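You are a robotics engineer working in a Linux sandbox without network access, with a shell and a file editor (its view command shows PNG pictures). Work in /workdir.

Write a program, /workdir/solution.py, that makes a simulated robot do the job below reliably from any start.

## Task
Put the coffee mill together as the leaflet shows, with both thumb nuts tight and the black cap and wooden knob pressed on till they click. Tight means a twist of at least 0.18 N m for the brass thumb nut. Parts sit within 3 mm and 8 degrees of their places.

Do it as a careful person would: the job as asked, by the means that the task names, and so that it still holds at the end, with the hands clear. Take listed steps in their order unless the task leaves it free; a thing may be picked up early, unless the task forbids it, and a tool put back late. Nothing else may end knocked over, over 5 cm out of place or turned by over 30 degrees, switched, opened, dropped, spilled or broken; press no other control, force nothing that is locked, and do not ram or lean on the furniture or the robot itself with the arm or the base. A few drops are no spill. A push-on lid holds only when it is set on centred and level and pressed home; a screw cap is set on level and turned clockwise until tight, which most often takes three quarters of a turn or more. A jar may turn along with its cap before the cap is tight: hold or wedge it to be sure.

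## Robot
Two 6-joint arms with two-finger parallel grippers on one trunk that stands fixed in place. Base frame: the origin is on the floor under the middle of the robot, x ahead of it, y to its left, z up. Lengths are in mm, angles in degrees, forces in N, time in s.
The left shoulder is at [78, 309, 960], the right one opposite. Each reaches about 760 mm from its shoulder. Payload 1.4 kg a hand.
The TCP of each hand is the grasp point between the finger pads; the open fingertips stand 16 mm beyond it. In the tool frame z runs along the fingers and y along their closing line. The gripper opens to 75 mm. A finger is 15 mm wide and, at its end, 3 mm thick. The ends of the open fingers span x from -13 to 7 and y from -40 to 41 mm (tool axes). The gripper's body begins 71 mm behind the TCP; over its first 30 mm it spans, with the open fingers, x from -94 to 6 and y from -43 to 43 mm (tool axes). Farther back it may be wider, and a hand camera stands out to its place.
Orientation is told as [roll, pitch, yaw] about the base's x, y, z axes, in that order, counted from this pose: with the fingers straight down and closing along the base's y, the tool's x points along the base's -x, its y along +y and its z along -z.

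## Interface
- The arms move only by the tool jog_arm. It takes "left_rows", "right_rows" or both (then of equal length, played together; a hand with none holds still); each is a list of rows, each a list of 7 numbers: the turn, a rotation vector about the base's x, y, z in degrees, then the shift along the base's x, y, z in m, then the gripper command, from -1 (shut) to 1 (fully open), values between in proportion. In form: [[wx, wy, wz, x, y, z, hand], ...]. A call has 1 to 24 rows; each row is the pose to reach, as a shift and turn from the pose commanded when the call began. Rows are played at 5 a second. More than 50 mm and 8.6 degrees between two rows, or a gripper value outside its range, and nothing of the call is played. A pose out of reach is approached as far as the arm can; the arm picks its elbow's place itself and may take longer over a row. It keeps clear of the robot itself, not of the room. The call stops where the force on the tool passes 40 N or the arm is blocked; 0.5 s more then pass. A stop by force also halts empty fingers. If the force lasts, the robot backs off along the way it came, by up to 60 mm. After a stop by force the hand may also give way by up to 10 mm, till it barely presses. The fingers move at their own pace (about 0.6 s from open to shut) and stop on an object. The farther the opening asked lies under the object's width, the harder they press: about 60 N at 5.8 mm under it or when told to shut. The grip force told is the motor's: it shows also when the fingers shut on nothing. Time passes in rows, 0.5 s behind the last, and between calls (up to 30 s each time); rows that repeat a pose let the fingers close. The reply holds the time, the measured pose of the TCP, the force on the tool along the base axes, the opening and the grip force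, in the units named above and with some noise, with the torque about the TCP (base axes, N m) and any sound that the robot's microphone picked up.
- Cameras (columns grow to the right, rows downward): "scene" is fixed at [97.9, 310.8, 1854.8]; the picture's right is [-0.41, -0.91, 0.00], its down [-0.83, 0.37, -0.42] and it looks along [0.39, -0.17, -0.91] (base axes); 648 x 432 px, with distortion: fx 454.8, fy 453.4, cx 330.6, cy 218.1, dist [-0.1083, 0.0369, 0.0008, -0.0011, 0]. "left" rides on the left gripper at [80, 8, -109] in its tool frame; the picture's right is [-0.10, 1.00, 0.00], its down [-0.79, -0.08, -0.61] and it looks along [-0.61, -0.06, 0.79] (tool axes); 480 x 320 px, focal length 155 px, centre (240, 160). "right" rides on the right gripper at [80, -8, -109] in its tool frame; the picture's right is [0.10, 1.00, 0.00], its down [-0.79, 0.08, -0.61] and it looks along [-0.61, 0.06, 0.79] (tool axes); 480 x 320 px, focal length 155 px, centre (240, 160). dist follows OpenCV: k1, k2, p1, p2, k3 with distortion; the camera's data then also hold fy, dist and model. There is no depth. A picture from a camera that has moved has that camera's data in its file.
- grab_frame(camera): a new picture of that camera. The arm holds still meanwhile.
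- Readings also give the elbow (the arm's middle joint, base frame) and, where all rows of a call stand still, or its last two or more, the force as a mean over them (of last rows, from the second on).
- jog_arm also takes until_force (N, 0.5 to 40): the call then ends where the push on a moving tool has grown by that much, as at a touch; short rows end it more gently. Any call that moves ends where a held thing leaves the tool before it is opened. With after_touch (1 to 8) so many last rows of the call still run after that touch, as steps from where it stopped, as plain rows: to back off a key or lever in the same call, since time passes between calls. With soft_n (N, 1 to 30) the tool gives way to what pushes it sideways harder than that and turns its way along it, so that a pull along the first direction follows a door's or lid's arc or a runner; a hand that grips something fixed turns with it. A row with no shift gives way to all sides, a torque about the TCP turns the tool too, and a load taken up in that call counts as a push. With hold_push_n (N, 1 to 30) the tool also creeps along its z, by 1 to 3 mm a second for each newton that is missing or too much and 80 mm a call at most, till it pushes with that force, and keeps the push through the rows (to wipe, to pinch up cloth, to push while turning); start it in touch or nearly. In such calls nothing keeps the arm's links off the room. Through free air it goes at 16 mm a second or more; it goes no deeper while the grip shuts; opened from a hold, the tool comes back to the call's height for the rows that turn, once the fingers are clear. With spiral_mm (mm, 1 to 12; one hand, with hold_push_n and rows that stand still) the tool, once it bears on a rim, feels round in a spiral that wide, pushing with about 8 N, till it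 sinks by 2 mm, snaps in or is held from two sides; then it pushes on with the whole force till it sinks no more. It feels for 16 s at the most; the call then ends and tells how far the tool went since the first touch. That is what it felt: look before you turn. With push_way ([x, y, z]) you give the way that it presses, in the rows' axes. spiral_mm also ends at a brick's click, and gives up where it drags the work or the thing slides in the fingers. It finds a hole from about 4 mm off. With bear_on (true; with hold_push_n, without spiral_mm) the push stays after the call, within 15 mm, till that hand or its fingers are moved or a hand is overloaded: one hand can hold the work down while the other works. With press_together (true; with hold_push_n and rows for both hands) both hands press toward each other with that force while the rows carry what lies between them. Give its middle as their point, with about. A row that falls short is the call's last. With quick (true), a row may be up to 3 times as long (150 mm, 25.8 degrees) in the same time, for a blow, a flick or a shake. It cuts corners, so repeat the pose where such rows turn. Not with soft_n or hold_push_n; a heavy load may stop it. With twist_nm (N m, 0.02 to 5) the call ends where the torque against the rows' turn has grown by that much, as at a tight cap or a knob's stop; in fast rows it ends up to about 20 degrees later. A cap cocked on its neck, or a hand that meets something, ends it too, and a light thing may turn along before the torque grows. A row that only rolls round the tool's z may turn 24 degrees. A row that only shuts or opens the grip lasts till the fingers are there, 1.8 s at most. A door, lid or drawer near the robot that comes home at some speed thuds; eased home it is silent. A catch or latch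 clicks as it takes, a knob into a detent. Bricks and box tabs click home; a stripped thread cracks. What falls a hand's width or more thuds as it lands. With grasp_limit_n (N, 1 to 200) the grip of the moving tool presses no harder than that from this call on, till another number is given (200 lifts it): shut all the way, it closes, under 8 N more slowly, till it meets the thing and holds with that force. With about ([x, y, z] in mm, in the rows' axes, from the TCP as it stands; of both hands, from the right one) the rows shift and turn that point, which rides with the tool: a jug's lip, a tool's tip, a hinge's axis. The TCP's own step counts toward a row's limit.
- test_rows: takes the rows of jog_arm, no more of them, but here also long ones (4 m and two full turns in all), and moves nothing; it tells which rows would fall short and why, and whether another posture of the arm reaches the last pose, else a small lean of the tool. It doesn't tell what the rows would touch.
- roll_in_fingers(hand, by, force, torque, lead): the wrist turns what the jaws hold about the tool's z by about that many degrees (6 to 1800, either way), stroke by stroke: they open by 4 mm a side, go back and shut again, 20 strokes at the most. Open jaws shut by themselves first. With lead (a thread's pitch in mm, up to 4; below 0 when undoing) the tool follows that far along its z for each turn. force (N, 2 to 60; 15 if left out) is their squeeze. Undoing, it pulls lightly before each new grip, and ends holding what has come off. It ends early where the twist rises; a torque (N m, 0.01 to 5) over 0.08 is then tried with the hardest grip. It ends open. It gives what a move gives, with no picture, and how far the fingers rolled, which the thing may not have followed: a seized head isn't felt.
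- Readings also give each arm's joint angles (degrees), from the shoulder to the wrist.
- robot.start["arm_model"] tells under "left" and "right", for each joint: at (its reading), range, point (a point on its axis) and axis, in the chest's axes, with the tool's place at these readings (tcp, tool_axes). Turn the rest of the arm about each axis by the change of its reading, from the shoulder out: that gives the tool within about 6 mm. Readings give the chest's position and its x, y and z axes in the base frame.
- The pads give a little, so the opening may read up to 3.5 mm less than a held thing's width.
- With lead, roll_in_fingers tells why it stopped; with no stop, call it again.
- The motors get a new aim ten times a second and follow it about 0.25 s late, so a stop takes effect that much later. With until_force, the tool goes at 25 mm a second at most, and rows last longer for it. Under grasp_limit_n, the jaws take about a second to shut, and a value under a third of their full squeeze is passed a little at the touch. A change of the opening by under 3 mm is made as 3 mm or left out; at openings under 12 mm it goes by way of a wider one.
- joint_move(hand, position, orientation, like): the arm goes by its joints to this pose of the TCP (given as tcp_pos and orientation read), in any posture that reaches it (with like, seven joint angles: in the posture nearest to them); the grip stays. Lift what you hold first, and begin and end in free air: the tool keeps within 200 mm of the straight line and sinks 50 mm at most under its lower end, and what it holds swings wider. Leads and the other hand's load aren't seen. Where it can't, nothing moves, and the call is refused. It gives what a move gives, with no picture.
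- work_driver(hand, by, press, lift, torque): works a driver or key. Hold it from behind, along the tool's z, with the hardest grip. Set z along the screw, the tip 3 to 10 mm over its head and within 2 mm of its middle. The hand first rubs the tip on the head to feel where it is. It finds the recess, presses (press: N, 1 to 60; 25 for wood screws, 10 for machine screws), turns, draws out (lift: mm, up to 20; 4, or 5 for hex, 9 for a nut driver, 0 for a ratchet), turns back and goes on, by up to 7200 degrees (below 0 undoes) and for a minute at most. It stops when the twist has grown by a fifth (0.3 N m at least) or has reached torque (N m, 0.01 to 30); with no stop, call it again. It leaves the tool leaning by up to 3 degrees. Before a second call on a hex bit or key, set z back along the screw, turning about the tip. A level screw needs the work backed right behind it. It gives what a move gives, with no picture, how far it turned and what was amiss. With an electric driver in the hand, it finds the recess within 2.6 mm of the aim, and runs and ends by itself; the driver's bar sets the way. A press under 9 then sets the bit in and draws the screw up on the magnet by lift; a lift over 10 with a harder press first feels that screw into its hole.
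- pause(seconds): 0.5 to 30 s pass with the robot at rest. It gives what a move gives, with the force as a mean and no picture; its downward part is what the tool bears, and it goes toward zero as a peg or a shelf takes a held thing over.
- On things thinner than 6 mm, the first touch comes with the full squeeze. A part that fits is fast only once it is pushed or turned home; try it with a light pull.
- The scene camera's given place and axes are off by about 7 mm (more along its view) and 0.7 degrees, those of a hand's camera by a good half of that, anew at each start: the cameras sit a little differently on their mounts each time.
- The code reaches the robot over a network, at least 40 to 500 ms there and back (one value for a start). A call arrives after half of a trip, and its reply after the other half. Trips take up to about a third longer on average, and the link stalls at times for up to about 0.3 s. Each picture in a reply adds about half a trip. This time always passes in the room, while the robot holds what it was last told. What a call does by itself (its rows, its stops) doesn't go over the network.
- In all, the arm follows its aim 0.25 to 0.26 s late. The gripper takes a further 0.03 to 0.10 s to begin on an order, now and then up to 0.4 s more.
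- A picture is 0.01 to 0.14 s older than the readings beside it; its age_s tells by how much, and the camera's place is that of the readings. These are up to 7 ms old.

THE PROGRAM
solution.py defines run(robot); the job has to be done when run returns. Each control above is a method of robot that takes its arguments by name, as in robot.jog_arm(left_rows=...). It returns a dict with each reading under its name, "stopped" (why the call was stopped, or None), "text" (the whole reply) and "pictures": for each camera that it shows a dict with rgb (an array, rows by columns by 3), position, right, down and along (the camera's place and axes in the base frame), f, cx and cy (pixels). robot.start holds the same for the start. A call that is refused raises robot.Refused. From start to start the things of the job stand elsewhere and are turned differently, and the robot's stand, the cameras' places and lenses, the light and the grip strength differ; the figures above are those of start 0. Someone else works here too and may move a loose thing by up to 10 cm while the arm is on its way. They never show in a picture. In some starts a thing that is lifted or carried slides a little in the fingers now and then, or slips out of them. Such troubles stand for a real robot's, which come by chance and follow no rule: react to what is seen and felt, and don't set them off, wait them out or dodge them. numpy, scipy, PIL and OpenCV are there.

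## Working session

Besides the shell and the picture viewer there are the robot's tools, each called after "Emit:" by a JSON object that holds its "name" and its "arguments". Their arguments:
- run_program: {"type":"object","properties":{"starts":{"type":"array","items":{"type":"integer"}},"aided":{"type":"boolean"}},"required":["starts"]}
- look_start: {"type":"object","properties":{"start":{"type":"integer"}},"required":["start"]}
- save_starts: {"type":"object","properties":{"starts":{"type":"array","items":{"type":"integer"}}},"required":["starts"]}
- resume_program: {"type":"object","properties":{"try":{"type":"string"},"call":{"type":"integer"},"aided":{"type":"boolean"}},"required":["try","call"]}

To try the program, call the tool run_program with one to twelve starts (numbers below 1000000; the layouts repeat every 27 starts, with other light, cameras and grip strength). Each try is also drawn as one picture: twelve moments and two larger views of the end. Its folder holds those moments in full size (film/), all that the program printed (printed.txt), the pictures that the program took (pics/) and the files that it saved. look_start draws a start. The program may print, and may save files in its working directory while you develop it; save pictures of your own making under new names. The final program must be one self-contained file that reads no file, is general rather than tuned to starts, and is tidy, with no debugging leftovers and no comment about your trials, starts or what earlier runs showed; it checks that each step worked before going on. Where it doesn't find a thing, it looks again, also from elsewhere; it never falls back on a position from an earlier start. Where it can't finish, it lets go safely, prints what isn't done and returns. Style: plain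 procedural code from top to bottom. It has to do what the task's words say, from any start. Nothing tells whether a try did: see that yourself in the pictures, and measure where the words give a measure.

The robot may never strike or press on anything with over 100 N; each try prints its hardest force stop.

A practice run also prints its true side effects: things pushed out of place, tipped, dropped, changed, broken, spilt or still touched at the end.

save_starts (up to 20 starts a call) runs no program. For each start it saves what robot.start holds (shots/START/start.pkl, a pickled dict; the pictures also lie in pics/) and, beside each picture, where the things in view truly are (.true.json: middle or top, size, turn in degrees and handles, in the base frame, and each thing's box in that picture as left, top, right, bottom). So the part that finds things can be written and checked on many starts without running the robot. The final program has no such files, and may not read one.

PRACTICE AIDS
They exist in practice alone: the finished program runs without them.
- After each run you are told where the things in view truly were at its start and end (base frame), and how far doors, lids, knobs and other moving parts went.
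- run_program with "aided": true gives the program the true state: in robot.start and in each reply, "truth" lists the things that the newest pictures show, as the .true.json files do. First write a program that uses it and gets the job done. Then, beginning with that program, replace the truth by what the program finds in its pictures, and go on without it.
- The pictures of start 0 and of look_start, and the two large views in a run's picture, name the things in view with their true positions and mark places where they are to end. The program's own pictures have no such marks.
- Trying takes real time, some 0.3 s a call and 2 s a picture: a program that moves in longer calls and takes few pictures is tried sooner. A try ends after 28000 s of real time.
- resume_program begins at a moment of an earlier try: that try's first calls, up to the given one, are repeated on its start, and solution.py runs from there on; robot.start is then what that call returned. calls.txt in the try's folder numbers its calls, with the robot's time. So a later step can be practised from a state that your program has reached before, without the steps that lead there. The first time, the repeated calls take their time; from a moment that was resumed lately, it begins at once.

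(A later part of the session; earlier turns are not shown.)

```bash
cd /workdir && cat src/h_handle.py
```

```text
# ---------------------------------------------------------------- taking and watching

def recheck(views, part, span):
    """Correct a part's place by pictures from close by, unless it is hidden in the last."""
    if visible_edges(views[-1], part).weights.sum() < 15:
        print("   recheck hidden")  #D
        return
    seen = Record(**vars(part))
    if part.state == "loose":
        seen.T = grounded(part.kind, part.T)
    views = views[:-1] + [Record(**{**vars(views[-1]), "doubt": 0.1})]
    search(views[-1:], seen, on_table(5, span), (span, span, 0), 1.5)
    fit(views, seen, firmness(np.array([0.1, 0.1, 5]), np.array([2, 2, 1])))
    T, score = seen.T, fit(views[-1:], seen, firmness(0.1, 0.3))
    print("   recheck %.2f %d" % (seen.score, seen.seen), difference(T, part.T)[2:])  #D
    LOG[views[-1].i]["items"] = [copy.copy(seen)]  #D
    if score < 0.25:
        part.state = "lost"
        raise Trouble(f"the {part.name} is no longer where it was")
    part.T, part.score = T, score
    if part.state == "loose" and len(views) == 2 and choose_end(views, part, 0.12):
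        raise Trouble(f"the {part.name} lies the other way round")


def find_in_hand(views, hand):
    """Fit the held part, which may have slipped, to the views; the holder's comes first."""
    arm = world.arm[hand]
    part, T = arm.load[0], views[0].T @ inverse(camera_mount(hand, arm.cal))
    if arm.width < 1:
        raise Trouble(f"the {part.name} slipped out of the fingers")
    views[0].doubt = 0.1
    axes = np.kron(np.eye(2), T[:3, :3])
    prior = axes @ firmness(np.array([1, 3, 1]), np.array([1.5, 0.5, 1.5])) @ axes.T
    best = thing(part.name, part.kind, T @ arm.load[1])
    first = fit(views, best, prior)
    if first < max(0.35, part.score - 0.07):
        pitch, spin = grid(range(-35, 36, 5), (-4, 0, 4) if part.kind in SYMMETRY else [0]).T
        poses = T @ pose(about(1, pitch), PAD) @ shift(-PAD) @ arm.load[1] @ pose(about(2, spin))
        shifts = grid(np.arange(-9, 10, 1.5), [0], np.arange(-9, 10, 1.5)) @ T[:3, :3].T
        slid = best_fit(views, part, poses, shifts, prior)
        best = slid if slid.score > first + 0.02 else best
    print("   in hand %.2f %.2f %d" % (first, best.score, best.seen), difference(inverse(T) @ best.T, arm.load[1]), "arm", difference(T, tool(hand))[3:], np.array([getattr(v,"score",0) for v in views]))  #D
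    for v in views: LOG[v.i]["items"], LOG[v.i]["T"] = [copy.copy(best)], v.T  #D
    if best.score < 0.22:
        raise Trouble(f"the {part.name} is not seen in the fingers")
    part.T, part.score, arm.load = best.T, best.score, (part, inverse(T) @ best.T)
    return part.T


def watch(hand, point, eye, move=np.zeros(3), steepest=45):
    """Bring a camera to see a point and the mill, across the sight from eye and clear of the other hand's move."""
    arm, n = world.arm[hand], 8000
    if not arm.load:
        set_fingers(hand, 75)
    view, mount = look(hand), camera_mount(hand, arm.cal)
    azimuth, elevation, distance, skew, tilt, roll = chance.uniform(
        (-180, 8, 120, -45, 45 - steepest, -40), (180, steepest, 360, 45, 75, 40), (n, 6)).T
    rays = (about(2, azimuth) @ about(1, elevation))[:, :, 0]
    T = pose(pointing(azimuth + skew, tilt) @ about(2, roll), point - distance[:, None] * rays) @ shift(-mount[:3, 3])
    corners = apply(world.things["body"].T, grid((-49, 49), (-94, 94), (8, BODY_TOP)))
    local = apply(inverse(T @ mount), np.vstack([point + grid(*[(-22, 22)] * 3), corners]))
    free = sample(view.mask, project(Record(**{**vars(view), "T": np.eye(4)}), local)) == 0
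    across = np.abs(np.sin(np.radians(azimuth - heading(point - eye))))
    merit = (0.2 + across) * (0.3 + free[:, 8:].mean(1)) / np.sqrt(distance * np.abs(local[:, :8, 2].mean(1)))
    merit *= free[:, :8].all(1) & (joint_room(hand, T) > 5) & ~hidden_by(world.things["body"], point - 120 * rays, point)
    for k in np.argsort(-merit)[:np.count_nonzero(merit)]:
        if clearance(hand, shift(np.linspace(-30 * UP, -move, 5)) @ T[k], 75, arm.load).min() > 15:
            path = route(hand, T[k])
            if path is not None:
                print("   watch", np.r_[azimuth[k], heading(point - eye), elevation[k], distance[k], skew[k], tilt[k]])  #D
                go_along(hand, path)
                return True
    return False


def look_on(holder, point, move):
    """Bring the other hand's camera to watch the holder's move."""
    watch(OTHER[holder], point, apply(tool(holder), world.arm[holder].mount[:3, 3]), move)


def examine(part, span):
    """Look at a part that fell or was pushed from close by and from several sides, and find how it lies now."""
    views, middle = [], middle_of(part)
    for hand in sorted(HANDS, key=lambda h: (bool(world.arm[h].load), np.linalg.norm(middle - SHOULDER[h]))):
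        park(OTHER[hand])
        while len(views) < 4 and watch(hand, middle, (views[-1].T if views else tool(hand))[:3, 3], steepest=70):
            views.append(look(hand))
    if not views:
        raise Trouble(f"the {part.name} cannot be seen from close by")
    shifts, options = grid(*[np.arange(-span, span + 1, 2)] * 2, [0]), []
    for angle in LEANS[part.kind]:
        poses = resting_poses(part.kind, [angle])
        poses = grounded(part.kind, shift(middle - apply(poses, part.shape.middle)) @ poses)
        options.append(best_fit(views, part, poses, shifts, on_table(8, 8)))
    best = max(options, key=lambda option: option.score)
    poses = grounded(part.kind, nudged(best.T, grid(*[range(-18, 19, 6)] * 2, *[[0]] * 4)))
    propped = best_fit(views, part, poses, shifts, firmness(5, 5))
    print("  examine", part.name, len(views), np.array([o.score for o in options]), "propped %.2f %.0f" % (propped.score, lean(propped.T)), (middle_of(best) - middle)[:2], [v.i for v in views], true(part.name))  #D
    best = propped if propped.score > best.score + 0.08 else best
    part.T, part.score, part.state = best.T, best.score, "loose" if best.score > 0.25 else "lost"
    for v in views: LOG[v.i]["items"] = [copy.copy(part)]  #D
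    if part.state == "lost":
        raise Trouble(f"the {part.name} is not where it was expected")
    choose_end(views, part)


def pick(part, move):
    """Grip a part and, if it lies on the table, lift it."""
    hand, arm, views, loose = move.hand, world.arm[move.hand], [], part.state == "loose"
    park(OTHER[hand])
    arm.opening = opening_for(move.width)
    pace = 4 if clearance(hand, lifting(part.T) @ move.grasp, arm.opening, ignore=[part.name]).min() < 10 else 8
    above = raised(part.T @ move.grasp, np.array([90, 70, 55, 35]))
    travel(hand, *above[np.argsort(-np.minimum(clearance(hand, above, arm.opening), 12), kind="stable")])
    for span, height in ((12, 35), (9, 3), (5, 0)):
        views.append(look(hand))
        recheck(views, part, span)
        if height:
            glide(hand, raised(part.T @ move.grasp, height), pace)
    settle(hand, part.T @ move.grasp)
    print("   settled", difference(tool(hand), part.T @ move.grasp))  #D
    held = inverse(tool(hand)) @ part.T
    set_fingers(hand, 0)
    print("   width", arm.width, world.reply[hand + "_gripper_force"])  #D
    if abs(arm.width - move.width) > 4.5 or arm.width < 1:
        part.state = "lost" if loose else part.state
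        raise Trouble(f"the fingers missed the {part.name}")
    held[1, 3] = inverse(move.grasp)[1, 3]
    part.state, part.entered, arm.load = "held", not loose, (part, held)
    arm.drag, arm.drag_doubt[-1, -1] = np.r_[arm.drag[:-1], WEIGHTS[part.kind]], DRAG_SPREAD[-1] ** 2
    if loose:
        world.heard = ""
        glide(hand, raised(tool(hand), 40), pace + 2)
        find_in_hand([look(hand)], hand)


def let_go(hand):
    """Open the fingers and draw back the clearest way."""
    arm = world.arm[hand]
    if arm.load:
        arm.load[0].state, arm.load = "placed" if arm.load[0].entered else "loose", None
    set_fingers(hand, opening_for(arm.width))
    draw_back(hand)


def draw_back(hand):
    T, arm = tool(hand), world.arm[hand]
    ways = about(1, np.arange(90, 271, 15))[:, :, 2] @ T[:3, :3].T
    paths = shift(ways[:, None] * np.array([12, 25, 40])[:, None]) @ T
    merit = np.minimum(clearance(hand, paths, arm.width), 25).sum(1) + 5 * np.minimum(joint_room(hand, paths).min(1), 0)
    glide(hand, paths[merit.argmax(), -1], 8)


def put_down(hand, spot=None):
    """Put the held part down at a spot, or at the free one that the arm reaches best."""
    arm = world.arm[hand]
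    part = arm.load[0]
    park(OTHER[hand])
    if spot is None:
        spots = free_spots(part, 900, LEANS[part.kind])
        merit = ease(hand, lifting(spots[:, None]) @ inverse(arm.load[1]), opening_for(arm.width))
        merit *= np.where(upset(part.kind, spots), 0.1, 1) / (1 + np.linalg.norm(spots - part.T, axis=(1, 2)) / 2000)
        spot = spots[max(np.argsort(-merit)[:25], key=lambda k: min(
            merit[k], easiest_pick(thing(part.name, part.kind, spots[k])).ease + 0.2))]
    travel(hand, *raised(spot, np.array([25, 50])) @ inverse(arm.load[1]))
    find_in_hand([look(hand)], hand)
    glide(hand, raised(spot, 12) @ inverse(arm.load[1]))
    glide(hand, raised(spot, -2) @ inverse(arm.load[1]), 3)
    sink(hand, raised(spot, 1) @ inverse(arm.load[1]), 2)
    print("   down", difference(part.T, spot))  #D
    if part.T[2, 3] > spot[2, 3] + 8:
        raise Trouble(f"the {part.name} does not get down to the table")
    part.T = pose(spot[:3, :3], [*part.T[:2, 3], spot[2, 3]])
    let_go(hand)
    if upset(part.kind, spot):
        examine(part, 30)


def move_away(part, waiting=()):
    """Put a part on a free spot of the table."""
    make_room(part, waiting)
    move = plan(part, stations(part.name), aside=True)
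    print(" away", part.name, move.hand, move.info)  #D
    pick(part, move)
    put_down(move.hand, move.goal)


def make_room(part, waiting=()):
    """Get a part out from behind the mill if it is out of reach there, and move its neighbours if need be."""
    waiting, spindle, body = (*waiting, part.name), world.things["spindle"], world.things["body"]
    x, y, _ = apply(inverse(body.T), middle_of(part))
    if x > 55 and spindle.state == "loose" and part is not spindle and easiest_pick(part, loose_parts()).ease < 0.3:
        lane = block(body.T, 55, 150, min(y - 80, -220), y, 0, 50)
        for other in sorted(loose_parts(), key=lambda item: item.T[1, 3]):
            if other.name not in waiting and distance_to(lane, points_of(other)).min() < 0:
                move_away(other, waiting)
        push_out(part, spindle)
    for other in in_the_way(part):
        if other.name not in waiting:
            move_away(other, waiting)


def push_out(part, spindle):
    """Slide a part along the wall with the spindle's foot, a little at a time, till a hand can get at it."""
    hand = None
    for _ in range(12):
        middle = np.r_[middle_of(part)[:2], TABLE + 8]
        way = unit(on_body(95, -330, 8)[:3, 3] - middle)
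        behind = 0 if part.kind == "ring" else ((points_of(part) - middle) @ way).min() - 24
        stroke = raised(shift(middle + np.outer(behind + np.array([0, 45, 40, 0]), way)), np.array([0, 0, 35, 35]))
        turned = stroke @ pose(about(2, AZIMUTHS))[:, None]
        if hand and ease(hand, turned @ inverse(world.arm[hand].load[1]), 20).max() < 0.1:
            hand = put_down(hand)
        hand = hand or fetch(spindle, stroke)[0]
        paths = turned @ inverse(world.arm[hand].load[1])
        path = paths[ease(hand, paths, 20).argmax()]
        print(" away push", part.name, hand, apply(inverse(world.things["body"].T), middle)[:2], "%.2f" % ease(hand, paths, 20).max(), joints(hand, path[0]).round())  #D
        park(OTHER[hand])
        travel(hand, path[-1])
        settle(hand, raised(path[-1], -10), world.arm[hand].load[1][:3, 3], np.diag([0.3, 0.3, 0.1, 0.7, 0.7, 0.1]))
        for goal in path[:-1]:
            glide(hand, goal, 3)
        part.T = shift(38 * way) @ part.T
        examine(part, 26)
        if easiest_pick(part, loose_parts()).ease > 0.5:
            break
    put_down(hand)


def fetch(part, poses):
    """Get a part into a hand that can bring it to the poses."""
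    for _ in range(7):
        if part.state == "loose":
            make_room(part)
        move = plan(part, poses)
        print(" plan", part.name, move.hand, move.direct, move.info, joints(move.hand, part.T @ move.grasp).round())  #D
        pick(part, move)
        if move.direct:
            return move.hand, move.goal
        put_down(move.hand, move.goal)
    raise Trouble(f"the {part.name} cannot be gripped the right way round")


# ---------------------------------------------------------------- lining up and lowering

def follow_stack(views):
    """Refit the spindle and what rides on it, which lean and swing in their seats."""
    stack = [item for item in map(world.things.get, ("spindle", "dial", "cap", "crank")) if item.state == "fitted"]
    spindle, leader, pivot = stack[0], stack[-1], apply(seat_of("spindle"), [0, 0, 35])

    def leaning(vector):
        return pose(turn(vector), pivot) @ shift(-pivot)

    is_crank = leader.kind == "crank"
    leans, yaws, sags = (range(-3, 4), range(-45, 46, 3), (0.5, 2.5, 4.5)) if is_crank else (range(-6, 7), [0], [0])
    options = grid(leans, leans, [0], yaws, sags)
    turned = about(2, heading(leader.T[:3, 0]) + options[:, 3]) @ about(1, options[:, 4])
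    upright = pose(turned, seat_of(leader.name)[:3, 3])
    poses = leaning(options[:, :3]) @ upright
    scores = sweep(views, leader, poses @ inverse(leader.T), None) - 0.002 * (options[:, :2] ** 2).sum(1)
    guesses = {k: thing(leader.name, leader.kind, poses[k]) for k in np.argsort(-scores)[:5]}
    prior = firmness(np.array([0.9, 0.9, 3]), 0.6)
    best = guesses[max(guesses, key=lambda k: fit(views, guesses[k], prior, expected=upright[k]))]
    print("   in hand guide %.2f %d" % (best.score, best.seen), difference(best.T, seat_of(leader.name)))  #D
    if best.score > 0.25:
        leader.T, leader.score = best.T, best.score
    if leader is not spindle:
        leant = leaning(np.degrees(np.cross(UP, unit(apply(leader.T, [0, 0, 9]) - pivot))))
        for item in stack[:-1]:
            item.T = leant @ seat_of(item.name)
        fit(views, spindle, firmness(0.2, 0.1))


def measure(hand):
    """Find where the held part is; while it follows a loose pin, as if that pin were at home."""
    views, part = [anchor(look(h)) for h in (hand, OTHER[hand])], world.arm[hand].load[0]
    T, step = find_in_hand(views, hand), STEPS[part.name]
    if part.kind == "knob" and not part.entered and choose_end(views, part, 0.2):
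        world.arm[hand].load = part, inverse(tool(hand)) @ part.T
        raise Trouble("the knob is upside down")
    if step.guide:
        follow_stack(views)
    if not step.guide or T[2, 3] < seat_of(part.name)[2, 3] + step.guided:
        return T
    offset = apply(seat_of(step.guide) @ inverse(world.things[step.guide].T), T[:3, 3]) - T[:3, 3]
    return shift(np.clip(offset, -4, 4) if part.entered and step.guide == "spindle" else offset) @ T


def carry_to(hand, T, goal, step=6.0):
    """Move the held part, which was just seen at T, to goal."""
    arm = world.arm[hand]
    if clearance(hand, goal @ inverse(arm.load[1]), arm.width, other_arm=False) < -3:
        raise Trouble(f"the {arm.load[0].name} has slid too far in the fingers")
    glide(hand, goal @ inverse(T) @ tool(hand), step)
    learn_drag(hand)


def nearest(hand, goal, T):
    """The goal; for a round part, turned about its upright axis to be nearest to T."""
    return nudged(goal, difference(T, goal) * [0, 0, world.arm[hand].load[0].kind not in SYMMETRY, 0, 0, 0])


def lower(hand, T, goal):
    """Bring the held part, which was just seen at T, over goal and then down to it, by stages and by sight."""
    part, heights = world.arm[hand].load[0], [T[2, 3]]
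    while len(heights) < 6 or heights[-1] < heights[-5] - 3:
        goal = nearest(hand, goal, T)
        miss = difference(T, goal)
        print("   lower", world.robot.n, miss, "%.2f" % world.arm[hand].drag[-1])  #D
        if miss[5] < 5:
            return T
        stage = raised(goal, max(miss[5] - (25 if np.abs(miss[:5]).max() < 2.5 else 5), 0))
        if part.entered and len(heights) > 1 and heights[-1] > heights[-2] - 2:
            sink(hand, raised(goal, miss[5] - 5) @ inverse(T) @ tool(hand), 3)
        else:
            carry_to(hand, T, stage, 3)
        T = measure(hand)
        heights.append(T[2, 3])
    part.entered &= T[2, 3] < seat_of(part.name)[2, 3] + STEPS[part.name].mouths[0][0] - 9
    raise Trouble(f"the {part.name} sticks")


def line_up(hand, T, goal, point, allowed):
    """Bring a point of the held part, just seen at T, to where it is at goal, to within what is allowed."""
    for _ in range(4):
        miss = difference(goal @ shift(point), T @ shift(point))
        print("   line", world.robot.n, miss)  #D
        if np.all(np.abs(miss) < allowed):
            break
        wanted = goal @ inverse(T) @ tool(hand)
        if np.any(np.abs(miss) > [3.5, 3.5, 7, 9, 5, 6]):
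            carry_to(hand, T, goal, 4)
        settle(hand, wanted, apply(world.arm[hand].load[1], point), np.diag(1.4 / allowed))
        T = measure(hand)
    return T


def aim(hand, T, mouth, tolerance):
    """Hover where a dip of the shoulder alone, which strays least, takes the held part to the mouth of its place."""
    arm = world.arm[hand]
    allowed = np.array([3, 3, 0.3 if arm.load[0].kind == "hopper" else 6, tolerance, tolerance, 4.5])
    for _ in range(7):
        point = arm.load[1][:3, 3]
        rise = jacobian(hand, arm.q, point)[:, 1]
        rise = rise / rise[5]
        gauge = np.eye(6)
        gauge[:5, 5] = -rise[:5]
        gauge /= allowed[:, None]
        goal = nudged(nearest(hand, mouth, T), 6.5 * rise)
        miss = difference(goal, T)
        print("   aim", world.robot.n, miss, "%.1f" % np.abs(gauge @ miss).max())  #D
        if np.abs(gauge @ miss).max() < 1:
            break
        if np.any(np.abs(miss) > [3.5, 3.5, 7, 4, 4, 6]) or miss[5] > 4.5:
            carry_to(hand, T, raised(goal, 1.5), 4)
        else:
            settle(hand, goal @ inverse(T) @ tool(hand), point, 1.4 * gauge)
        T = measure(hand)
    return T


def dip(hand, depth):
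    """Let the tool down, or up, by the shoulder alone."""
    q = world.arm[hand].q
    step = np.eye(6)[1] * -depth / jacobian(hand, q, PAD)[5, 1]
    play(hand, command_for(hand, q, np.sign(step)) + np.outer(np.minimum(np.arange(10) / 7, 1), step))


def sink(hand, goal, most=5.0, axes=FINGERS_DOWN, point=(0, 0, 0)):
    """Lead the tool to goal along the last of the axes.

    While the point of its load is held up, it presses harder and harder, up to most (N), and feels round.
    """
    arm, force = world.arm[hand], 0
    point = apply(arm.load[1], point)
    miss = (apply(goal, point) - apply(tool(hand), point)) @ axes
    while force <= most and miss[2] > 1:
        q = motor_angles(hand, shift(-max(miss[2] - 4, 0) * axes[:, 2]) @ goal)
        command = command_for(hand, q, np.clip((q - arm.q) / 0.25, -1, 1))
        pushes = np.vstack([about(2, np.arange(8) * 90.0) @ [0.7, 0, 1], UP]) + np.clip(miss / 5, -0.5, 0.5) * [1, 1, 0]
        play(hand, command + strain(hand, q, force * pushes @ axes.T, point))
        before, miss = miss, (apply(goal, point) - apply(tool(hand), point)) @ axes
        print("   sink", world.robot.n, force, miss, difference(tool(hand), goal)[:3])  #D
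        force = force + 1 if miss[2] > before[2] - 1.5 else 0
        if np.hypot(*miss[:2]) > 7:
            break


def clicked():
    """Whether a catch was heard since the last part left the table."""
    return "snap" in world.heard or "click" in world.heard


def bear_down(hand, point):
    """Press a point of the tool down harder and harder, partly going along as things give, till there is a sound."""
    arm, start, heard = world.arm[hand], tool(hand), world.heard
    for force in range(5, 33, 3):
        plumb = motor_angles(hand, raised(start, tool(hand)[2, 3] - start[2, 3]))
        try:
            play(hand, [command_for(hand, (arm.q + plumb) / 2) + strain(hand, arm.q, -force * UP, point)] * 5)
        except Trouble:
            break
        print("   bear", force, difference(tool(hand) @ shift(point), start @ shift(point)), world.reply[hand + "_wrist_force"])  #D
        if world.heard != heard or np.linalg.norm(difference(tool(hand), start)[3:]) > 45:
            break
    for share in (0.6, 0.4, 0):
        play(hand, np.linspace(arm.command, share * arm.command + (1 - share) * at_rest(hand), 4))
    print("  borne", force, world.heard)  #D


def easiest_path(paths, opening, ignore=()):
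    """The hand, and the one of the paths along which it passes most easily."""
    merit = np.array([ease(hand, paths, opening, ignore) for hand in HANDS])
    k, best = np.unravel_index(merit.argmax(), merit.shape)
    print("   path", HANDS[k], merit.max(), joints(HANDS[k], paths[best, 0]))  #D
    if merit.max() <= 0:
        raise Trouble("the fingers cannot get there")
    return HANDS[k], paths[best]


def directions(tilts, rolls):
    azimuth, tilt, roll = grid(range(-90, 91, 10), tilts, rolls).T
    return (pointing(azimuth, tilt) @ about(2, roll))[:, None]
```

```bash
cd /workdir && cat src/i_steps.py src/j_main.py src/dev.py src/ex3.py src/ex4.py
```

```text
# ---------------------------------------------------------------- the steps

NUT_PITCH, NUT_TWIST = 1.0, 0.27


def clear_away(name):
    """While the mill is bare, move a part that lies in the drawer's way or would be hard to get at later."""
    part = world.things[name]
    if distance_to(world.drawer_lane, points_of(part)).min() < 8 or shut_in_later(part):
        move_away(part)


def start_drawer(drawer):
    """Line the drawer's nose up over the ledge, feel it into the slot and slide it half way in."""
    hand, _ = fetch(drawer, stations("drawer"))
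    inside, *_, above = stations("drawer")
    travel(hand, above @ inverse(world.arm[hand].load[1]))
    look_on(hand, on_body(-65, 0, 35)[:3, 3], difference(inside, above)[3:])
    T, nose = measure(hand), [39.5, 0, 12]
    for _ in range(6):
        carry_to(hand, T, on_body(-101, 0, 15), 4)
        T = line_up(hand, measure(hand), on_body(-92, 0, 14.5), nose, np.array([1.5, 2, 1.8, 2, 0.9, 1.6]))
        entered = on_body(-75, 0, 10.5) @ inverse(T) @ tool(hand)
        dip(hand, apply(T, nose)[2] - apply(inside, nose)[2])
        sink(hand, entered, 4, inside[:3, :3] @ about(1, 90), nose)
        T = measure(hand)
        print("  drawer", world.robot.n, difference(T, on_body(0, 0, 0)))  #D
        if apply(inverse(inside), T[:3, 3])[0] > -32:
            for goal in (on_body(-62, 0, 11), raised(inside, -1)):
                carry_to(hand, T, goal, 4)
                T = measure(hand)
            print("  drawer", world.robot.n, difference(T, on_body(0, 0, 0)))  #D
            drawer.entered = True
            return let_go(hand)
    carry_to(hand, T, on_body(-104, 0, 12), 4)
    raise Trouble("the drawer does not go in")


def push_drawer(drawer, seat):
    """Push the drawer home by its knob."""
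    points = apply(on_body(-65, 0, 31), [(0, 0, 0), (-64, 0, 0), (-68, 0, 40), (-20, 0, 0), (-42, 0, 0)])
    hand, path = easiest_path(pose(directions(range(0, 66, 8), range(-90, 91, 30)), points) @ shift(-TIP), 0, ["drawer"])
    park(OTHER[hand])
    world.arm[hand].opening = 0
    travel(hand, path[2])
    for beyond in (0, 6, 14, 22, None):
        view = anchor(look(hand))
        drawer.T = seat @ shift([-25, 0, 0])
        search([view], drawer, firmness(3, np.array([30, 2, 2])), (30, 3, 0), 1)
        LOG[view.i]["items"], LOG[view.i]["T"] = [copy.copy(drawer)], view.T  #D
        print(" push %.2f" % drawer.score, difference(drawer.T, seat), true("drawer"))  #D
        if drawer.score > 0.3 and np.abs(difference(drawer.T, seat)[3:]).max() < 2:
            return
        if beyond is None:
            raise Trouble("the drawer is not home")
        for goal in (path[1], shift(beyond * seat[:3, 0]) @ path[0], path[1], path[2]):
            glide(hand, view.expected @ inverse(view.T) @ goal, 4)


def enter(hand, T, mouth, tolerance):
    """Get the held part into, or onto, what it meets at the mouth."""
    for _ in range(5):
        T = aim(hand, T, mouth, tolerance)
        inside = raised(nearest(hand, mouth, T), -5) @ inverse(T) @ tool(hand)
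        dip(hand, T[2, 3] - mouth[2, 3] + 3)
        sink(hand, inside)
        T = measure(hand)
        print("  enter", world.robot.n, difference(T, nearest(hand, mouth, T)), true(world.arm[hand].load[0].name))  #D
        *aside, depth = mouth[:3, 3] - T[:3, 3]
        if depth > 2 and np.hypot(*aside) < tolerance + 4:
            return T
        dip(hand, -max(depth + 3, 2))
        T = measure(hand)
    raise Trouble(f"the {world.arm[hand].load[0].name} does not go on")


def find_flats(hand, T, mouth, tolerance):
    """Turn the held part to and fro on top of the spindle's hexagon till it drops on."""
    arm = world.arm[hand]
    for push in (3, 3, 4, 5):
        T = aim(hand, T, mouth, tolerance)
        resting = nearest(hand, raised(mouth, -1), T)
        poses = resting @ pose(about(2, np.arange(-60, 61, 1.5))) @ inverse(T) @ tool(hand)
        room = np.minimum(joint_room(hand, poses), clearance(hand, poses, arm.width, ignore=["spindle"]))
        first = max(range(41), key=lambda k: min(room[k:k + 41].min(), 12) + room[k:k + 41].mean() / 100)
        order = np.r_[40:first:-1, first:first + 41]
        dip(hand, T[2, 3] - resting[2, 3])
        for piece in np.array_split(order, len(order) // 5):
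            follow(hand, poses[piece], rest=0, push=push)
            if (drop := poses[0, 2, 3] - tool(hand)[2, 3]) > 3:
                break
        back = np.linspace(piece[-1], 40, abs(piece[-1] - 40) // 2 + 2).round().astype(int)
        follow(hand, raised(poses[back], -drop), push=1.5)
        T = measure(hand)
        print("  flats", world.robot.n, first, "%.0f" % room[first:first + 41].min(), piece[-1], difference(T, resting))  #D
        if T[2, 3] < mouth[2, 3] - 2:
            return T
    raise Trouble(f"the {arm.load[0].name} does not go onto the hexagon")


def set_on(part):
    """Fetch a part, or take it where it hangs, and bring it down to its seat with the other hand looking on."""
    mouths, release = STEPS[part.name].mouths, STEPS[part.name].release
    top = mouths[0][0] + 22
    hand, goal = fetch(part, stations(part.name))
    arm, seat = world.arm[hand], raised(goal, -release)
    if not part.entered:
        travel(hand, raised(seat, top) @ inverse(arm.load[1]))
    look_on(hand, raised(seat, (release + top) / 2)[:3, 3], (release - top) * UP)
    T = measure(hand)
    for k, (height, tolerance) in enumerate(mouths):
        if T[2, 3] > seat[2, 3] + height - 2:
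            T = lower(hand, T, raised(seat, height + 8))
            T = (find_flats if k and part.kind in ("dial", "crank") else enter)(hand, T, raised(seat, height), tolerance)
        part.entered = True
    T = lower(hand, T, raised(seat, release + 1))
    sink(hand, raised(nearest(hand, seat, T), release - 0.5) @ inverse(T) @ tool(hand), 4)
    T = measure(hand)
    print("  seated", world.robot.n, difference(T, nearest(hand, seat, T)), true(part.name))  #D
    if T[2, 3] > seat[2, 3] + release + 5:
        raise Trouble(f"the {part.name} does not go down")
    if part.kind == "cap":
        bear_down(hand, arm.load[1][:3, 3])
    let_go(hand)


def inspect(part, seat):
    """Find how a part that was set on the mill sits, and tell whether it is home."""
    views = [view for view in (anchor(look(hand)) for hand in HANDS) if view.score > 0.3]
    if not views:
        raise Trouble("the mill is not seen")
    reach = max(part.T[2, 3] - seat[2, 3], 0) / 2
    sway = max(seat[2, 3] - TABLE - 110, 0) / 25
    if STEPS[part.name].guide:
        follow_stack(views)
    if part.kind == "knob":
        seat = world.things["crank"].T @ shift([CRANK_ARM, 0, 5])
    part.T = pose((part.T if part.kind == "crank" else seat)[:3, :3], raised(seat, reach)[:3, 3])
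    if search(views, part, firmness(3, np.array([2, 2, 20])), (1 + sway, 1 + sway, reach + 3), 1) < 0.3:
        part.state = "lost"
        raise Trouble(f"the {part.name} is not seen at its place")
    for v in views: LOG[v.i]["items"], LOG[v.i]["T"] = [copy.copy(part)], v.T  #D
    print(" INSPECT", part.name, "%.2f %d %.1f" % (part.score, part.seen, lean(part.T)), difference(part.T, seat)[3:], true(part.name))  #D
    *aside, height = difference(part.T, seat)[3:]
    if part.kind == "knob" and abs(difference(world.things["crank"].T, seat_of("crank"))[2]) > 5:
        return False
    return height < 2.2 and np.hypot(*aside) < 2.2 + sway and lean(inverse(seat) @ part.T) < 6


def press(part, seat, opening):
    """Press a part toward its seat with the fingertips, so far apart."""
    top = part.shape.edges[:, 2].max() + part.T[2, 3] - seat[2, 3]
    standing = [name for name in STEPS if world.things[name].state in ("fitted", "placed")]
    paths = pose(directions(range(5, 46, 5), [0]), apply(seat, np.outer([top + 6, top + 35], UP))) @ shift(-TOE)
    hand, (low, high) = easiest_path(paths, 0, standing)
    park(OTHER[hand])
    world.arm[hand].opening = 60
    travel(hand, high)
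    view = anchor(look(hand))
    low, high = view.expected @ inverse(view.T) @ [low, high]
    glide(hand, raised(low, 2), 5)
    settle(hand, low, TOE)
    set_fingers(hand, opening)
    dip(hand, 7)
    bear_down(hand, TOE)
    glide(hand, low, 3)
    set_fingers(hand, 60)
    glide(hand, high)


def pinch_knob(knob):
    """Press the knob home between the fingers, one of them under the crank; then set the crank straight."""
    crank = world.things["crank"]
    middle = [CRANK_ARM, 0, apply(inverse(crank.T) @ knob.T, [0, 0, 39])[2] / 2]
    paths = pose(directions([90], (-90, 90)), apply(crank.T, middle)) @ shift(-PAD - np.outer([0, 20, 45], UP))
    hand, path = easiest_path(paths, 75, ["knob"])
    park(OTHER[hand])
    world.arm[hand].opening = 75
    travel(hand, path[2])
    for back in (25, 0, 0):
        view = anchor(look(hand))
        place = view.expected @ inverse(view.T) @ crank.T
        R = turn(np.degrees(np.cross(UP, place[:3, 2]))) @ path[0, :3, :3]
        goal = pose(R, apply(place, middle)) @ shift(-PAD - back * UP)
        if np.abs(difference(goal, tool(hand))).max() > 6:
            glide(hand, goal, 4)
        settle(hand, goal)
    set_fingers(hand, 0, 50)
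    print("  pinched", world.arm[hand].width, world.reply[hand + "_gripper_force"], world.heard, difference(tool(hand), goal), difference(crank.T, seat_of("crank")))  #D
    amiss = difference(seat_of("crank"), crank.T)
    arc = nudged(place, np.outer(np.linspace(0, 1, 16), amiss)) @ inverse(place) @ tool(hand)
    if abs(amiss[2]) > 4:
        follow(hand, arc)
    settle(hand, arc[-1])
    crank.T, knob.T = seat_of("crank"), seat_of("crank") @ inverse(crank.T) @ knob.T
    set_fingers(hand, 75)
    glide(hand, arc[-1] @ shift(-50 * UP), 4)
    watch(hand, middle_of(crank), tool(OTHER[hand])[:3, 3], steepest=70)


def best_stroke(nut):
    """The hand and its poses, in the nut's frame, for the longest easy turn of the nut clockwise."""
    azimuths, best = np.arange(130, -131, -5), (0,)
    for hand, tilt in product(HANDS, TILTS[1:-1]):
        poses = pose(pointing(azimuths, tilt), [0, 0, 16]) @ shift(-PAD)
        merit = ease(hand, raised(shift(nut.T[:3, 3]), np.array([-4, 30])) @ poses[:, None], 45, [nut.name])
        for first, count in product(range(len(poses) - 19), range(5, 20)):
            worth = count * min(merit[first:first + count].min(), 0.7) + merit[first:first + count].mean()
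            best = max(best, (worth, hand, poses[first:first + count]), key=lambda option: option[0])
    return best[1:]


def tighten(nut, seat):
    """Run the nut down by strokes, in short steps near its seat, till the twist has grown enough."""
    hand, stroke = best_stroke(nut)
    park(OTHER[hand])
    world.arm[hand].opening, twists = 45, [0.1]
    travel(hand, shift(nut.T[:3, 3] + 30 * UP) @ stroke[0])
    glide(hand, shift(nut.T[:3, 3]) @ stroke[0])
    for count in range(700 // len(stroke)):
        if count % 3 == 0:
            view = anchor(look(hand))
            if search([view], nut, firmness(0.1, np.array([0.2, 0.2, 5])), (0, 0, 3), 0.5) < 0.3:
                raise Trouble("the nut is not on its stud")
            height = nut.T[2, 3] - seat[2, 3]
            axis = shift(apply(view.expected @ inverse(view.T), seat[:3, 3] + height * UP))
            print("  stroke", count, len(stroke), world.robot.n, "%.2f %.2f" % (nut.score, height), np.array(twists[-3:]))  #D
        settle(hand, axis @ stroke[0], gauge=np.eye(6) / 2.5)
        set_fingers(hand, 0, 28)
        path = axis @ pose(about(2, -np.arange(4, 5 * len(stroke) - 4, 4))) @ inverse(axis) @ tool(hand)
        height -= NUT_PITCH * 4 * len(path) / 360
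        for piece in np.array_split(path, 1 if height > 0.5 else len(path)):
            follow(hand, piece, rest=0, push=2)
            twists.append(world.reply[hand + "_wrist_torque"][2])
            if min(twists[-1], twists[-2] + 0.15) - np.median(twists) > NUT_TWIST:
                print("  tight", count, world.robot.n, height, np.array(twists[-6:]), np.median(twists))  #D
                return let_go(hand)
        set_fingers(hand, 45)
        follow(hand, axis @ stroke[::-1], rest=1)
    raise Trouble("the nut does not get tight")


# ---------------------------------------------------------------- the job

TRIES = 9


def free_hands():
    """Put down whatever is still held, and open the fingers."""
    for hand, arm in world.arm.items():
        part = arm.load and arm.load[0]
        if part and arm.width > 1 and not part.entered:
            glide(hand, raised(tool(hand), 20))
            put_down(hand)
        elif part or arm.opening == 0:
            let_go(hand)
            if part and not part.entered:
                part.state = "lost"


def find_lost():
    for lost in [item for item in world.things.values() if item.state == "lost"]:
        try:
            look_for_parts([], world.things.pop(lost.name))
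            print(" FOUND", lost.name, world.things[lost.name].T[:3, 3], lost.T[:3, 3], "%.0f %.2f" % (lean(world.things[lost.name].T), world.things[lost.name].evidence))  #D
            examine(world.things[lost.name], 14)
        finally:
            lost.state = "placed" if lost.entered else "lost"
            world.things.setdefault(lost.name, lost)
            world.room.pop("unknown", None)


def install(name):
    """Take a part from wherever it is to its seat and make sure that it is home."""
    part, seat = world.things[name], seat_of(name)
    if part.state == "loose":
        (start_drawer if name == "drawer" else set_on)(part)
    if name == "drawer":
        push_drawer(part, seat)
    elif part.kind == "nut":
        inspect(part, seat)
        if TIGHTEN: tighten(part, seat)
    elif not is_home(part, seat):
        if name in ("ring", "bush"):
            press(part, seat, 44 if name == "ring" else 17)
        else:
            (pinch_knob if name == "knob" else set_on)(part)
        if not is_home(part, seat):
            raise Trouble(f"the {name} is not home yet")
    part.state = "fitted"
    mark(name[:6].strip().replace(" ", ""))  #D


def is_home(part, seat):
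    return inspect(part, seat) and (clicked() or part.kind not in ("cap", "knob"))


def persist(action, *arguments):
    """Try an action again and again, each time from free hands and with all parts found."""
    for tries_left in range(TRIES, -1, -1):
        try:
            free_hands()
            find_lost()
            return action(*arguments)
        except (Trouble, world.robot.Refused) as trouble:
            print(f"Trouble: {trouble}")
            print(" TROUBLE at", world.robot.n, [f.name for f in traceback.extract_tb(trouble.__traceback__)[1:]], [true(a) for a in arguments])  #D
            if not tries_left:
                raise


def assemble():
    for name in list(STEPS)[1:]:
        if world.things["drawer"].state == "fitted": break  #D
        persist(clear_away, name)
    mark("clear")  #D
    for name in STEPS:
        if world.things[name].state == "fitted": continue  #D
        persist(install, name)


import pickle, time, traceback, copy
np.set_printoptions(precision=2,suppress=True,linewidth=200)
LOG=[];PULSES=[]
class Spy:
    def __init__(s,r): s.r=r;s.start=r.start;s.Refused=r.Refused;s.n=0;s.truth=r.start.get('truth');s.pic=None;s.keys={'t','text','stopped','pictures','truth','taken','stops so far'}
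    def __getattr__(s,k):
        def f(**kw):
            s.n+=1;o=getattr(s.r,k)(**kw)
            if k=='grab_frame': s.truth=o.get('truth');s.pic=o['pictures'][kw['camera']]
            for key in o:
                if key not in s.keys and 'joints allow' not in key and not key.startswith(('left_','right_','chest')): print('   KEY',s.n,key,o[key])
            return o
        return f
def snapshot():
    w={k:v for k,v in vars(world).items() if k not in('robot','reply','views')}
    memo={id(s):n for n,s in SHAPES.items()}
    for b in w['room'].values(): memo[id(b)]=b
    return copy.deepcopy(w,memo)
def restore(w):
    vars(world).update(copy.deepcopy(w))
    for a in world.arm.values():
        if not hasattr(a,'drag'): a.drag,a.drag_doubt,a.pulse=DRAG_MEAN,np.diag(DRAG_SPREAD**2),np.zeros((2,6))
    if 'body' in world.things: world.things['body'].state='fitted'
    if isinstance(world.room,list): world.room=dict(zip(('chest','wall'),world.room))
    for t in list(world.things.values())+([world.table] if hasattr(world,'table') else []): t.shape=SHAPES[t.kind];vars(t).setdefault('entered',False);vars(t).setdefault('score',0.)
    world.room['chest']=block(np.eye(4),-100,160,-450,450,825,893);world.room.setdefault('shoulders',block(np.eye(4),-200,105,-360,360,900,1020))
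_look=look
def look(hand):
    w=snapshot();v=_look(hand)
    LOG.append(dict(hand=hand,pic={k:v for k,v in world.robot.pic.items() if k!='rgb'},w=w,truth=world.robot.truth,n=world.robot.n,by=[f.name for f in traceback.extract_stack()[-4:-1]]));v.i=len(LOG)-1
    return v
def savelog(): pickle.dump(FORCES,open('forces.pkl','wb'));pickle.dump(PULSES,open('pulses.pkl','wb'));pickle.dump(LOG,open('log.pkl','wb'))
def resume(robot,w):
    restore(w);world.robot=Spy(robot);world.heard=''
    world.drawer_lane=block(world.things['body'].T,-165,-50,-42,42,0,60)
    take_readings(robot.start if 'left_tcp_pos' in robot.start else world.robot.pause(seconds=0.5))
def mark(tag):
    w=snapshot();w['call']=world.robot.n+getattr(world,'call',0);pickle.dump(w,open(f'w_{tag}.pkl','wb'));print('MARK',tag,w['call'])
def begin(robot,f):
    w=pickle.load(open('/workdir/'+f,'rb'));resume(robot,w);world.call=w.get('call',60)
    if 'call' not in w:
        hold_still()
def said(h): r=world.reply;print('  ',r[h+'_wrist_force'],r[h+'_wrist_torque'],r['stopped'],[l for l in r['text'].split('\n') if not l.startswith(('left_','right_','chest','t:'))])
FORCES=[]
_play=play
def play(hand,commands,**o):
    try: _play(hand,commands,**o)
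    finally:
        r=world.reply;a=world.arm[hand]
        FORCES.append((hand,world.robot.n,a.command,a.q,r[hand+'_wrist_force'],r[hand+'_wrist_torque'],r.get(hand+'_mean force')))
def true(name):
    return [(t['centre'],t['yaw'],t['tilt'],t['foot_top_z'][0]-740) for t in world.robot.truth or [] if {'ring':'ring burr','spindle':'burr spindle','hopper':'bean hopper','crank':'mill crank'}.get(name,name.split()[-1]) in t['name']]

cv2.setNumThreads(1)
import builtins
_out=open('out.txt','w') if __name__!='off' and __name__!='__main__' else None
def print(*a):
    builtins.print(*a,file=_out,flush=True)
TIGHTEN=True
def run(robot):
    start_up(Spy(robot));t0=time.time()
    try:
        survey();mark('survey')
        print(' '.join('%s %.2f'%(n[:7],t.evidence) for n,t in world.things.items() if t.state=='loose'))
        assemble()
        for h in HANDS: park(h)
    except Exception: print(traceback.format_exc()[-700:])
    finally:
        savelog();print('END',round(time.time()-t0),round(time.process_time()))
def probe(h,a,b,n):
    B=world.things['body'].T
    follow(h,straight(tool(h),B@a),3)
    for k in range(1,n+1):
        g=B@nudged(a,difference(b,a)*k/n);follow(h,[g],2)
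        d=difference(tool(h),g);ce,r=balls(h,tool(h),world.arm[h].width);gb=distance_to(world.things['body'],ce)-r;gw=distance_to(world.room['wall'],ce)-r
        print(apply(inverse(B),tool(h)[:3,3]).round(1),d.round(1),'body %.1f %d wall %.1f %d'%(gb.min(),gb.argmin(),gw.min(),gw.argmin()),world.reply[h+'_wrist_force'])
        if np.linalg.norm(d[3:])>9 or np.linalg.norm(d[:3])>3: break
    look(OTHER[h])
    follow(h,straight(tool(h),B@a),3)
def run(robot):
    begin(robot,'runs/039_start15/w_survey.pkl');h='left'
    try:
        B=world.things['body'].T;world.arm[h].opening=10
        travel('right',pose(pointing(60,50),apply(B,[0,-190,170])))
        travel(h,B@pose(pointing(0,60),[100,0,160]))
        probe(h,pose(pointing(0,60),[120,0,160]),pose(pointing(0,60),[220,0,160]),25)
        for t in (30,40): print(t);probe(h,pose(pointing(0,t),[85,0,65]),pose(pointing(0,t),[85,0,17]),16)
        probe(h,pose(pointing(0,15),[72,0,50]),pose(pointing(0,15),[140,0,50]),20)
    except Exception: print(traceback.format_exc()[-700:])
    finally:
        savelog()
```

```bash
cd /workdir && cat kinsim.py off.py; cat s.sh g.sh sub.py
```

```text
exec(open('/workdir/off.py').read())
L=load('039_start12');V0={h:replay([e for e in L[8:] if e['hand']==h][0]) for h in HANDS}
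class Any(dict):
    def __missing__(s,k): return {}
TRIES=1;LOG=Any();world.reply=Any();OUT=[];TIGHTEN=True
def print(*a):
    s=' '.join(map(str,a))
    if s.startswith((' plan',' away','Trouble',' TROUBLE','   path')): OUT.append(' '.join(s.split()))
def put(h,T):
    a=world.arm[h];a.slack=np.zeros(6);a.q=motor_angles(h,T);a.command=a.q;a.way=np.zeros(6)
    if not a.load: a.width=a.opening
    else: a.load[0].T=tool(h)@a.load[1]
def follow(h,poses,rest=2,push=0):
    poses=np.asarray(poses);a=world.arm[h];by=[f.name for f in traceback.extract_stack()[-4:-1]]
    r=joint_room(h,poses).min();c=clearance(h,poses,max(a.opening,a.width) if a.load else a.opening,ignore=[CUR[0]]).min()
    if r<0 or c<2: OUT.append('  !! %s %s room %.0f gap %.1f'%(CUR[0],by,r,c))
    put(h,poses[-1])
def settle(h,T,*a,**k): follow(h,[T])
def sink(h,T,*a): follow(h,[T])
def dip(h,d): put(h,raised(tool(h),-d))
def bear_down(h,p): world.heard+='snap'
def set_fingers(h,o,f=200):
    a=world.arm[h];a.opening=o;a.width=o or CUR[1];world.heard+='snap'*(f==50)
def look(h):
    v=copy.copy(V0[h]);v.q=world.arm[h].q;v.slack=0;place_camera(v);v.i=0;return v
anchor=lambda v:v
def recheck(*a): pass
def follow_stack(v): pass
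def find_in_hand(v,h): return world.arm[h].load[0].T
def choose_end(*a): return False
def find_flats(h,T,m,t): put(h,raised(nearest(h,m,T),-5)@inverse(T)@tool(h));return measure(h)
_pick=pick;CUR=['',0]
def pick(p,m): CUR[:]=p.name,m.width;_pick(p,m)
def inspect(p,s):
    first=not hasattr(p,'once');p.once=1;p.T=s
    return not(first and p.name in('ring','bush'))
def search(v,it,*a):
    it.score=1;it.n=getattr(it,'n',0)+1
    if it.n>1: it.T=seat_of(it.name)
    return 1
def tighten(nut,seat):
    h,s=best_stroke(nut);park(OTHER[h]);world.arm[h].opening=45;travel(h,shift(nut.T[:3,3]+30*UP)@s[0]);put(h,shift(nut.T[:3,3])@s[-1]);let_go(h)
    if len(s)<11: OUT.append('  !! stroke %d'%len(s))
_examine=examine
def best_fit(v,it,*a):
    t=thing(it.name,it.kind,it.T);t.score=1;a=lean(it.T)
    if abs(a-15)<1 or abs(a-103)<1:
        ax=unit(np.cross(it.T[:3,2],UP));t.T=grounded(it.kind,nudged(it.T,np.r_[ax*(a-max([abs(l) for l in LEANS[it.kind] if abs(l)<a])),0,0,0]))
    return t
_watch=look_on
def look_on(h,p,m):
    q=world.arm[OTHER[h]].q;_watch(h,p,m)
    if q is world.arm[OTHER[h]].q: OUT.append('  !! no watch '+CUR[0]+h+str(joints(h,tool(h)).round())+str(tool(h)[:3,3].round())+str(p.round())+str(m)+str(clearance(OTHER[h],tool(OTHER[h]),75)))
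def mark(t): pass
_route=route
def route(h,e):
    r=_route(h,e)
    if r is None: OUT.append('  !! no route '+h)
    return r
_travel=travel
def travel(h,*e):
    try: _travel(h,*e)
    except Trouble:
        if os.environ.get('WHY'): why(h,e[0]);sys.exit()
        raise
for k in map(int,sys.argv[1:]):
    t=time.time();layout(k);OUT.clear()
    for h in HANDS: put(h,tool(h))
    try: assemble();r='ok'
    except Trouble as e: r='FAIL %s'%e
    except Exception: r=traceback.format_exc()[-600:]
    P('==',k,r,'%.0fs'%(time.time()-t))
    for s in OUT:
        w=s.split()
        if not(w[0]=='plan' and 'True' in s and float(s.split("True")[1].split()[0])>(0.1 if "bush" in s else 0.3)) and not(w[0]=='path' and float(w[2])>0.4): P('  ',s[:150])
    sys.stdout.flush()
# offline helpers: exec the library, replay logged pictures
import glob,pickle,sys,time
for f in sorted(glob.glob('/workdir/src/[a-k]_*.py')): exec(compile(open(f).read(),f,'exec'))
exec(compile(open('/workdir/src/dev.py').read(),'/workdir/src/dev.py','exec'))
from mont import mont,zoom
class Fake:
    class Refused(Exception): pass
    n=0;truth=None
    def grab_frame(s,camera): return {'pictures':{camera:s.pic}}
world.robot=Fake()
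def load(d):
    d=sorted(glob.glob(f'/workdir/runs/{d}'))[-1];L=pickle.load(open(d+'/log.pkl','rb'))
    fs=sorted([f for f in glob.glob(d+'/pics/*.png')],key=lambda f:int(f.split('/')[-1].split('_')[0]))[-len(L):]
    for e,f in zip(L,fs): e['file']=f;assert e['hand'] in f.split('/')[-1],(f,e['hand'])
    return L
def replay(e,keep=False):
    if keep:
        for h in HANDS:
            for k in('q','slack','width','opening'): setattr(world.arm[h],k,getattr(e['w']['arm'][h],k))
    else: restore(e['w'])
    if 'rgb' not in e['pic']: e['pic']['rgb']=cv2.imread(e['file'])[:,:,::-1].copy()
    world.robot.pic=e['pic'];v=_look(e['hand']);v.rgb=e['pic']['rgb'];return v
def draw(v,items,s=3,box=None,col=(0,255,0),among=None,around=None,pad=25):
    m=cv2.resize((255*(v.rgb[:,:,::-1]/255.)**0.7).astype(np.uint8),None,fx=s,fy=s,interpolation=cv2.INTER_CUBIC)
    for k,it in enumerate(items):
        for p in visible_edges(v,it,among).pixels:
            cv2.circle(m,tuple(int(x) for x in((p+0.5)*s-0.5).round()),0 if s<4 else 1,[col,(255,0,255),(255,255,0),(0,0,255)][k%4],-1)
    if around is not None:
        c=project(v,np.asarray(around,float));c=np.clip(c,pad,np.array(v.rgb.shape[1::-1])-pad).astype(int);box=(c[0]-pad,c[1]-pad,c[0]+pad,c[1]+pad)
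    if box: m=m[box[1]*s:box[3]*s,box[0]*s:box[2]*s]
    return np.ascontiguousarray(m)

from dims import NAMES
def truth_pose(t):
    n=NAMES[t['name']];R=about(2,float(t['yaw']));c=np.array([*t['centre'][:2],t['foot_top_z'][0]])
    if n=='crank': c=c-R@[45,0,0]
    if n=='drawer': R=R@about(2,90.);c=c+R@[12.8,0,0]
    if n=='knob' and t['tilt']>45: R=R@about(1,-90.);c=c+[0,0,14]-R@[0,0,20]
    return pose(R,c)
def survey_of(d):
    L=load(d);w,V0,tr=pickle.load(open(f'v/s_{d}.pkl','rb'));restore(w);V=[replay(e,True) for e in L[:len(V0)]]
    for v,v0 in zip(V,V0): v.body=v0.body
    return V,[thing(NAMES[t['name']]+str(k),NAMES[t['name']],truth_pose(t)) for k,t in enumerate(tr) if t['name'] in NAMES]
def show(d,ks,s=4,pad=45,cols=4,extra=('body',),raw=False):
    L=load(d) if isinstance(d,str) else d;ims=[]
    for k in ks:
        e=L[k];v=replay(e);v.T=e.get('T',v.T)
        it=e.get('items') or [t for t in world.things.values() if t.state=='held']
        c=apply(it[0].T,it[0].shape.middle*[1,1,.3]) if it else tool(e['hand'])[:3,3]
        for t in it: world.things[t.name]=t
        m=draw(v,[] if raw else it+[t for t in world.things.values() if t.name in extra or t.state=='fitted'],s,around=c,pad=pad)[::-1,::-1].copy()
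        cv2.putText(m,f"{k} n{e['n']} {e['by'][-1]}",(3,14),0,.5,(0,255,255));ims.append(m)
    mont(ims,cols,'/workdir/v/a.png',rot=False)

P=builtins.print
def why(hand,end):
    arm,start=world.arm[hand],tool(hand);opening=max(arm.opening,arm.width);ends=np.array([start,end])
    at=clearance(hand,ends,opening,arm.load);P('ends',at,joint_room(hand,ends),joints(hand,ends))
    for inward,height in product((0,50,110),(0,900,980,1060)):
        vias=[]
        for T in ends:
            out=(T[:3,3]-SHOULDER[hand])*[1,1,0];back=np.clip(np.linalg.norm(out)-280,0,inward)
            vias.append(shift(max(height-T[2,3],0)*UP-back*unit(out))@T)
        path=np.concatenate([straight(start,vias[0]),swing(hand,*vias),straight(vias[1],end)])
        fe=np.linalg.norm(path[:,None,:3,3]-ends[:,:3,3],axis=2);need=np.minimum((at-2+0.12*fe).min(1),22)
        c=clearance(hand,path,opening,arm.load);k=np.argmin(c-need);ce,r=balls(hand,path[k],opening,arm.load)
        g={n:(distance_to(t,ce)-r) for n,t in {**world.things,**world.room}.items() if getattr(t,'state','')!='held'};g['table']=ce[:,2]-TABLE-r
        n=min(g,key=lambda n:g[n].min());jr=joint_room(hand,path)
        P(inward,height,'room %.0f at %d'%(jr.min(),jr.argmin()),'k',k,len(path),'c %.0f need %.0f'%(c[k],need[k]),n,'%.0f'%g[n].min(),g[n].argmin(),len(r))

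import os
def layout(k):
    for f in sorted(glob.glob(f'/workdir/runs/*_start{k}/w_survey.pkl'))[::-1]+sorted(glob.glob(f'/workdir/v/s_*_start{k}.pkl'))[::-1]:
        w=pickle.load(open(f,'rb'))
        restore(w if isinstance(w,dict) else w[0]);world.heard=''
        world.drawer_lane=block(world.things['body'].T,-165,-50,-42,42,0,60)
        world.table.T=world.things['body'].T@shift([4,5,0]);world.room['wall']=block(world.table.T,146,300,-900,900,0,700)
        if not isinstance(w,dict) and len(world.things)<5:
            for t in w[2]:
                if t['name'] in NAMES and NAMES[t['name']]!='body':
                    n=kind=NAMES[t['name']]
                    if n=='nut': n='left nut' if 'left nut' not in world.things else 'right nut'
                    world.things[n]=thing(n,kind,truth_pose(t))
        return f
def topmap(hl=(),s=0.8):
    im=np.full((int(520*s),int(1300*s),3),255,np.uint8);px=lambda p:(int((650-p[1])*s),int((800-p[0])*s))
    for t in [world.table]+list(world.things.values()):
        c=(0,0,255) if t.name in hl else (0,0,0)
        for p in apply(t.T,t.shape.edges[:,:3]): cv2.circle(im,px(p),0,c,-1)
        cv2.putText(im,t.name,px(t.T[:3,3]+[0,-15,0]),0,.35,(255,0,0) if c[2]==0 else c)
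    for h in HANDS:
        for r in (500,600): cv2.circle(im,px(SHOULDER[h]),int(r*s),(200,200,200))
    return im
#!/bin/bash
for d in /workdir/runs/$1*; do echo "== $(basename $d): $(grep MARK $d/out.txt | tail -1) $(grep ^END $d/out.txt)"; grep "^Trouble: \|Error\|KEY.*heard" $d/out.txt | sed 's/  */ /g' | cut -c1-${2:-120} | uniq -c | sed 's/  */ /'; done
#!/bin/bash
grep -v "${3:-recheck\|settled}" /workdir/runs/$1/out.txt | sed 's/  */ /g;s/ arm \[.*//;s/\[ /[/g;s/\.0,/,/g' | cut -c1-${W:-140} | sed -n "$2"; echo
def sub(f,a,b,n=1):
    f='/workdir/src/'+f+'.py' if '.' not in f else f
    s=open(f).read();assert a in s,(f,a);open(f,'w').write(s.replace(a,b,n))
def cut(f,a,b,new):
    f='/workdir/src/'+f+'.py';s=open(f).read();i=s.index(a);j=s.index(b,i) if b else len(s);open(f,'w').write(s[:i]+new+s[j:])
```

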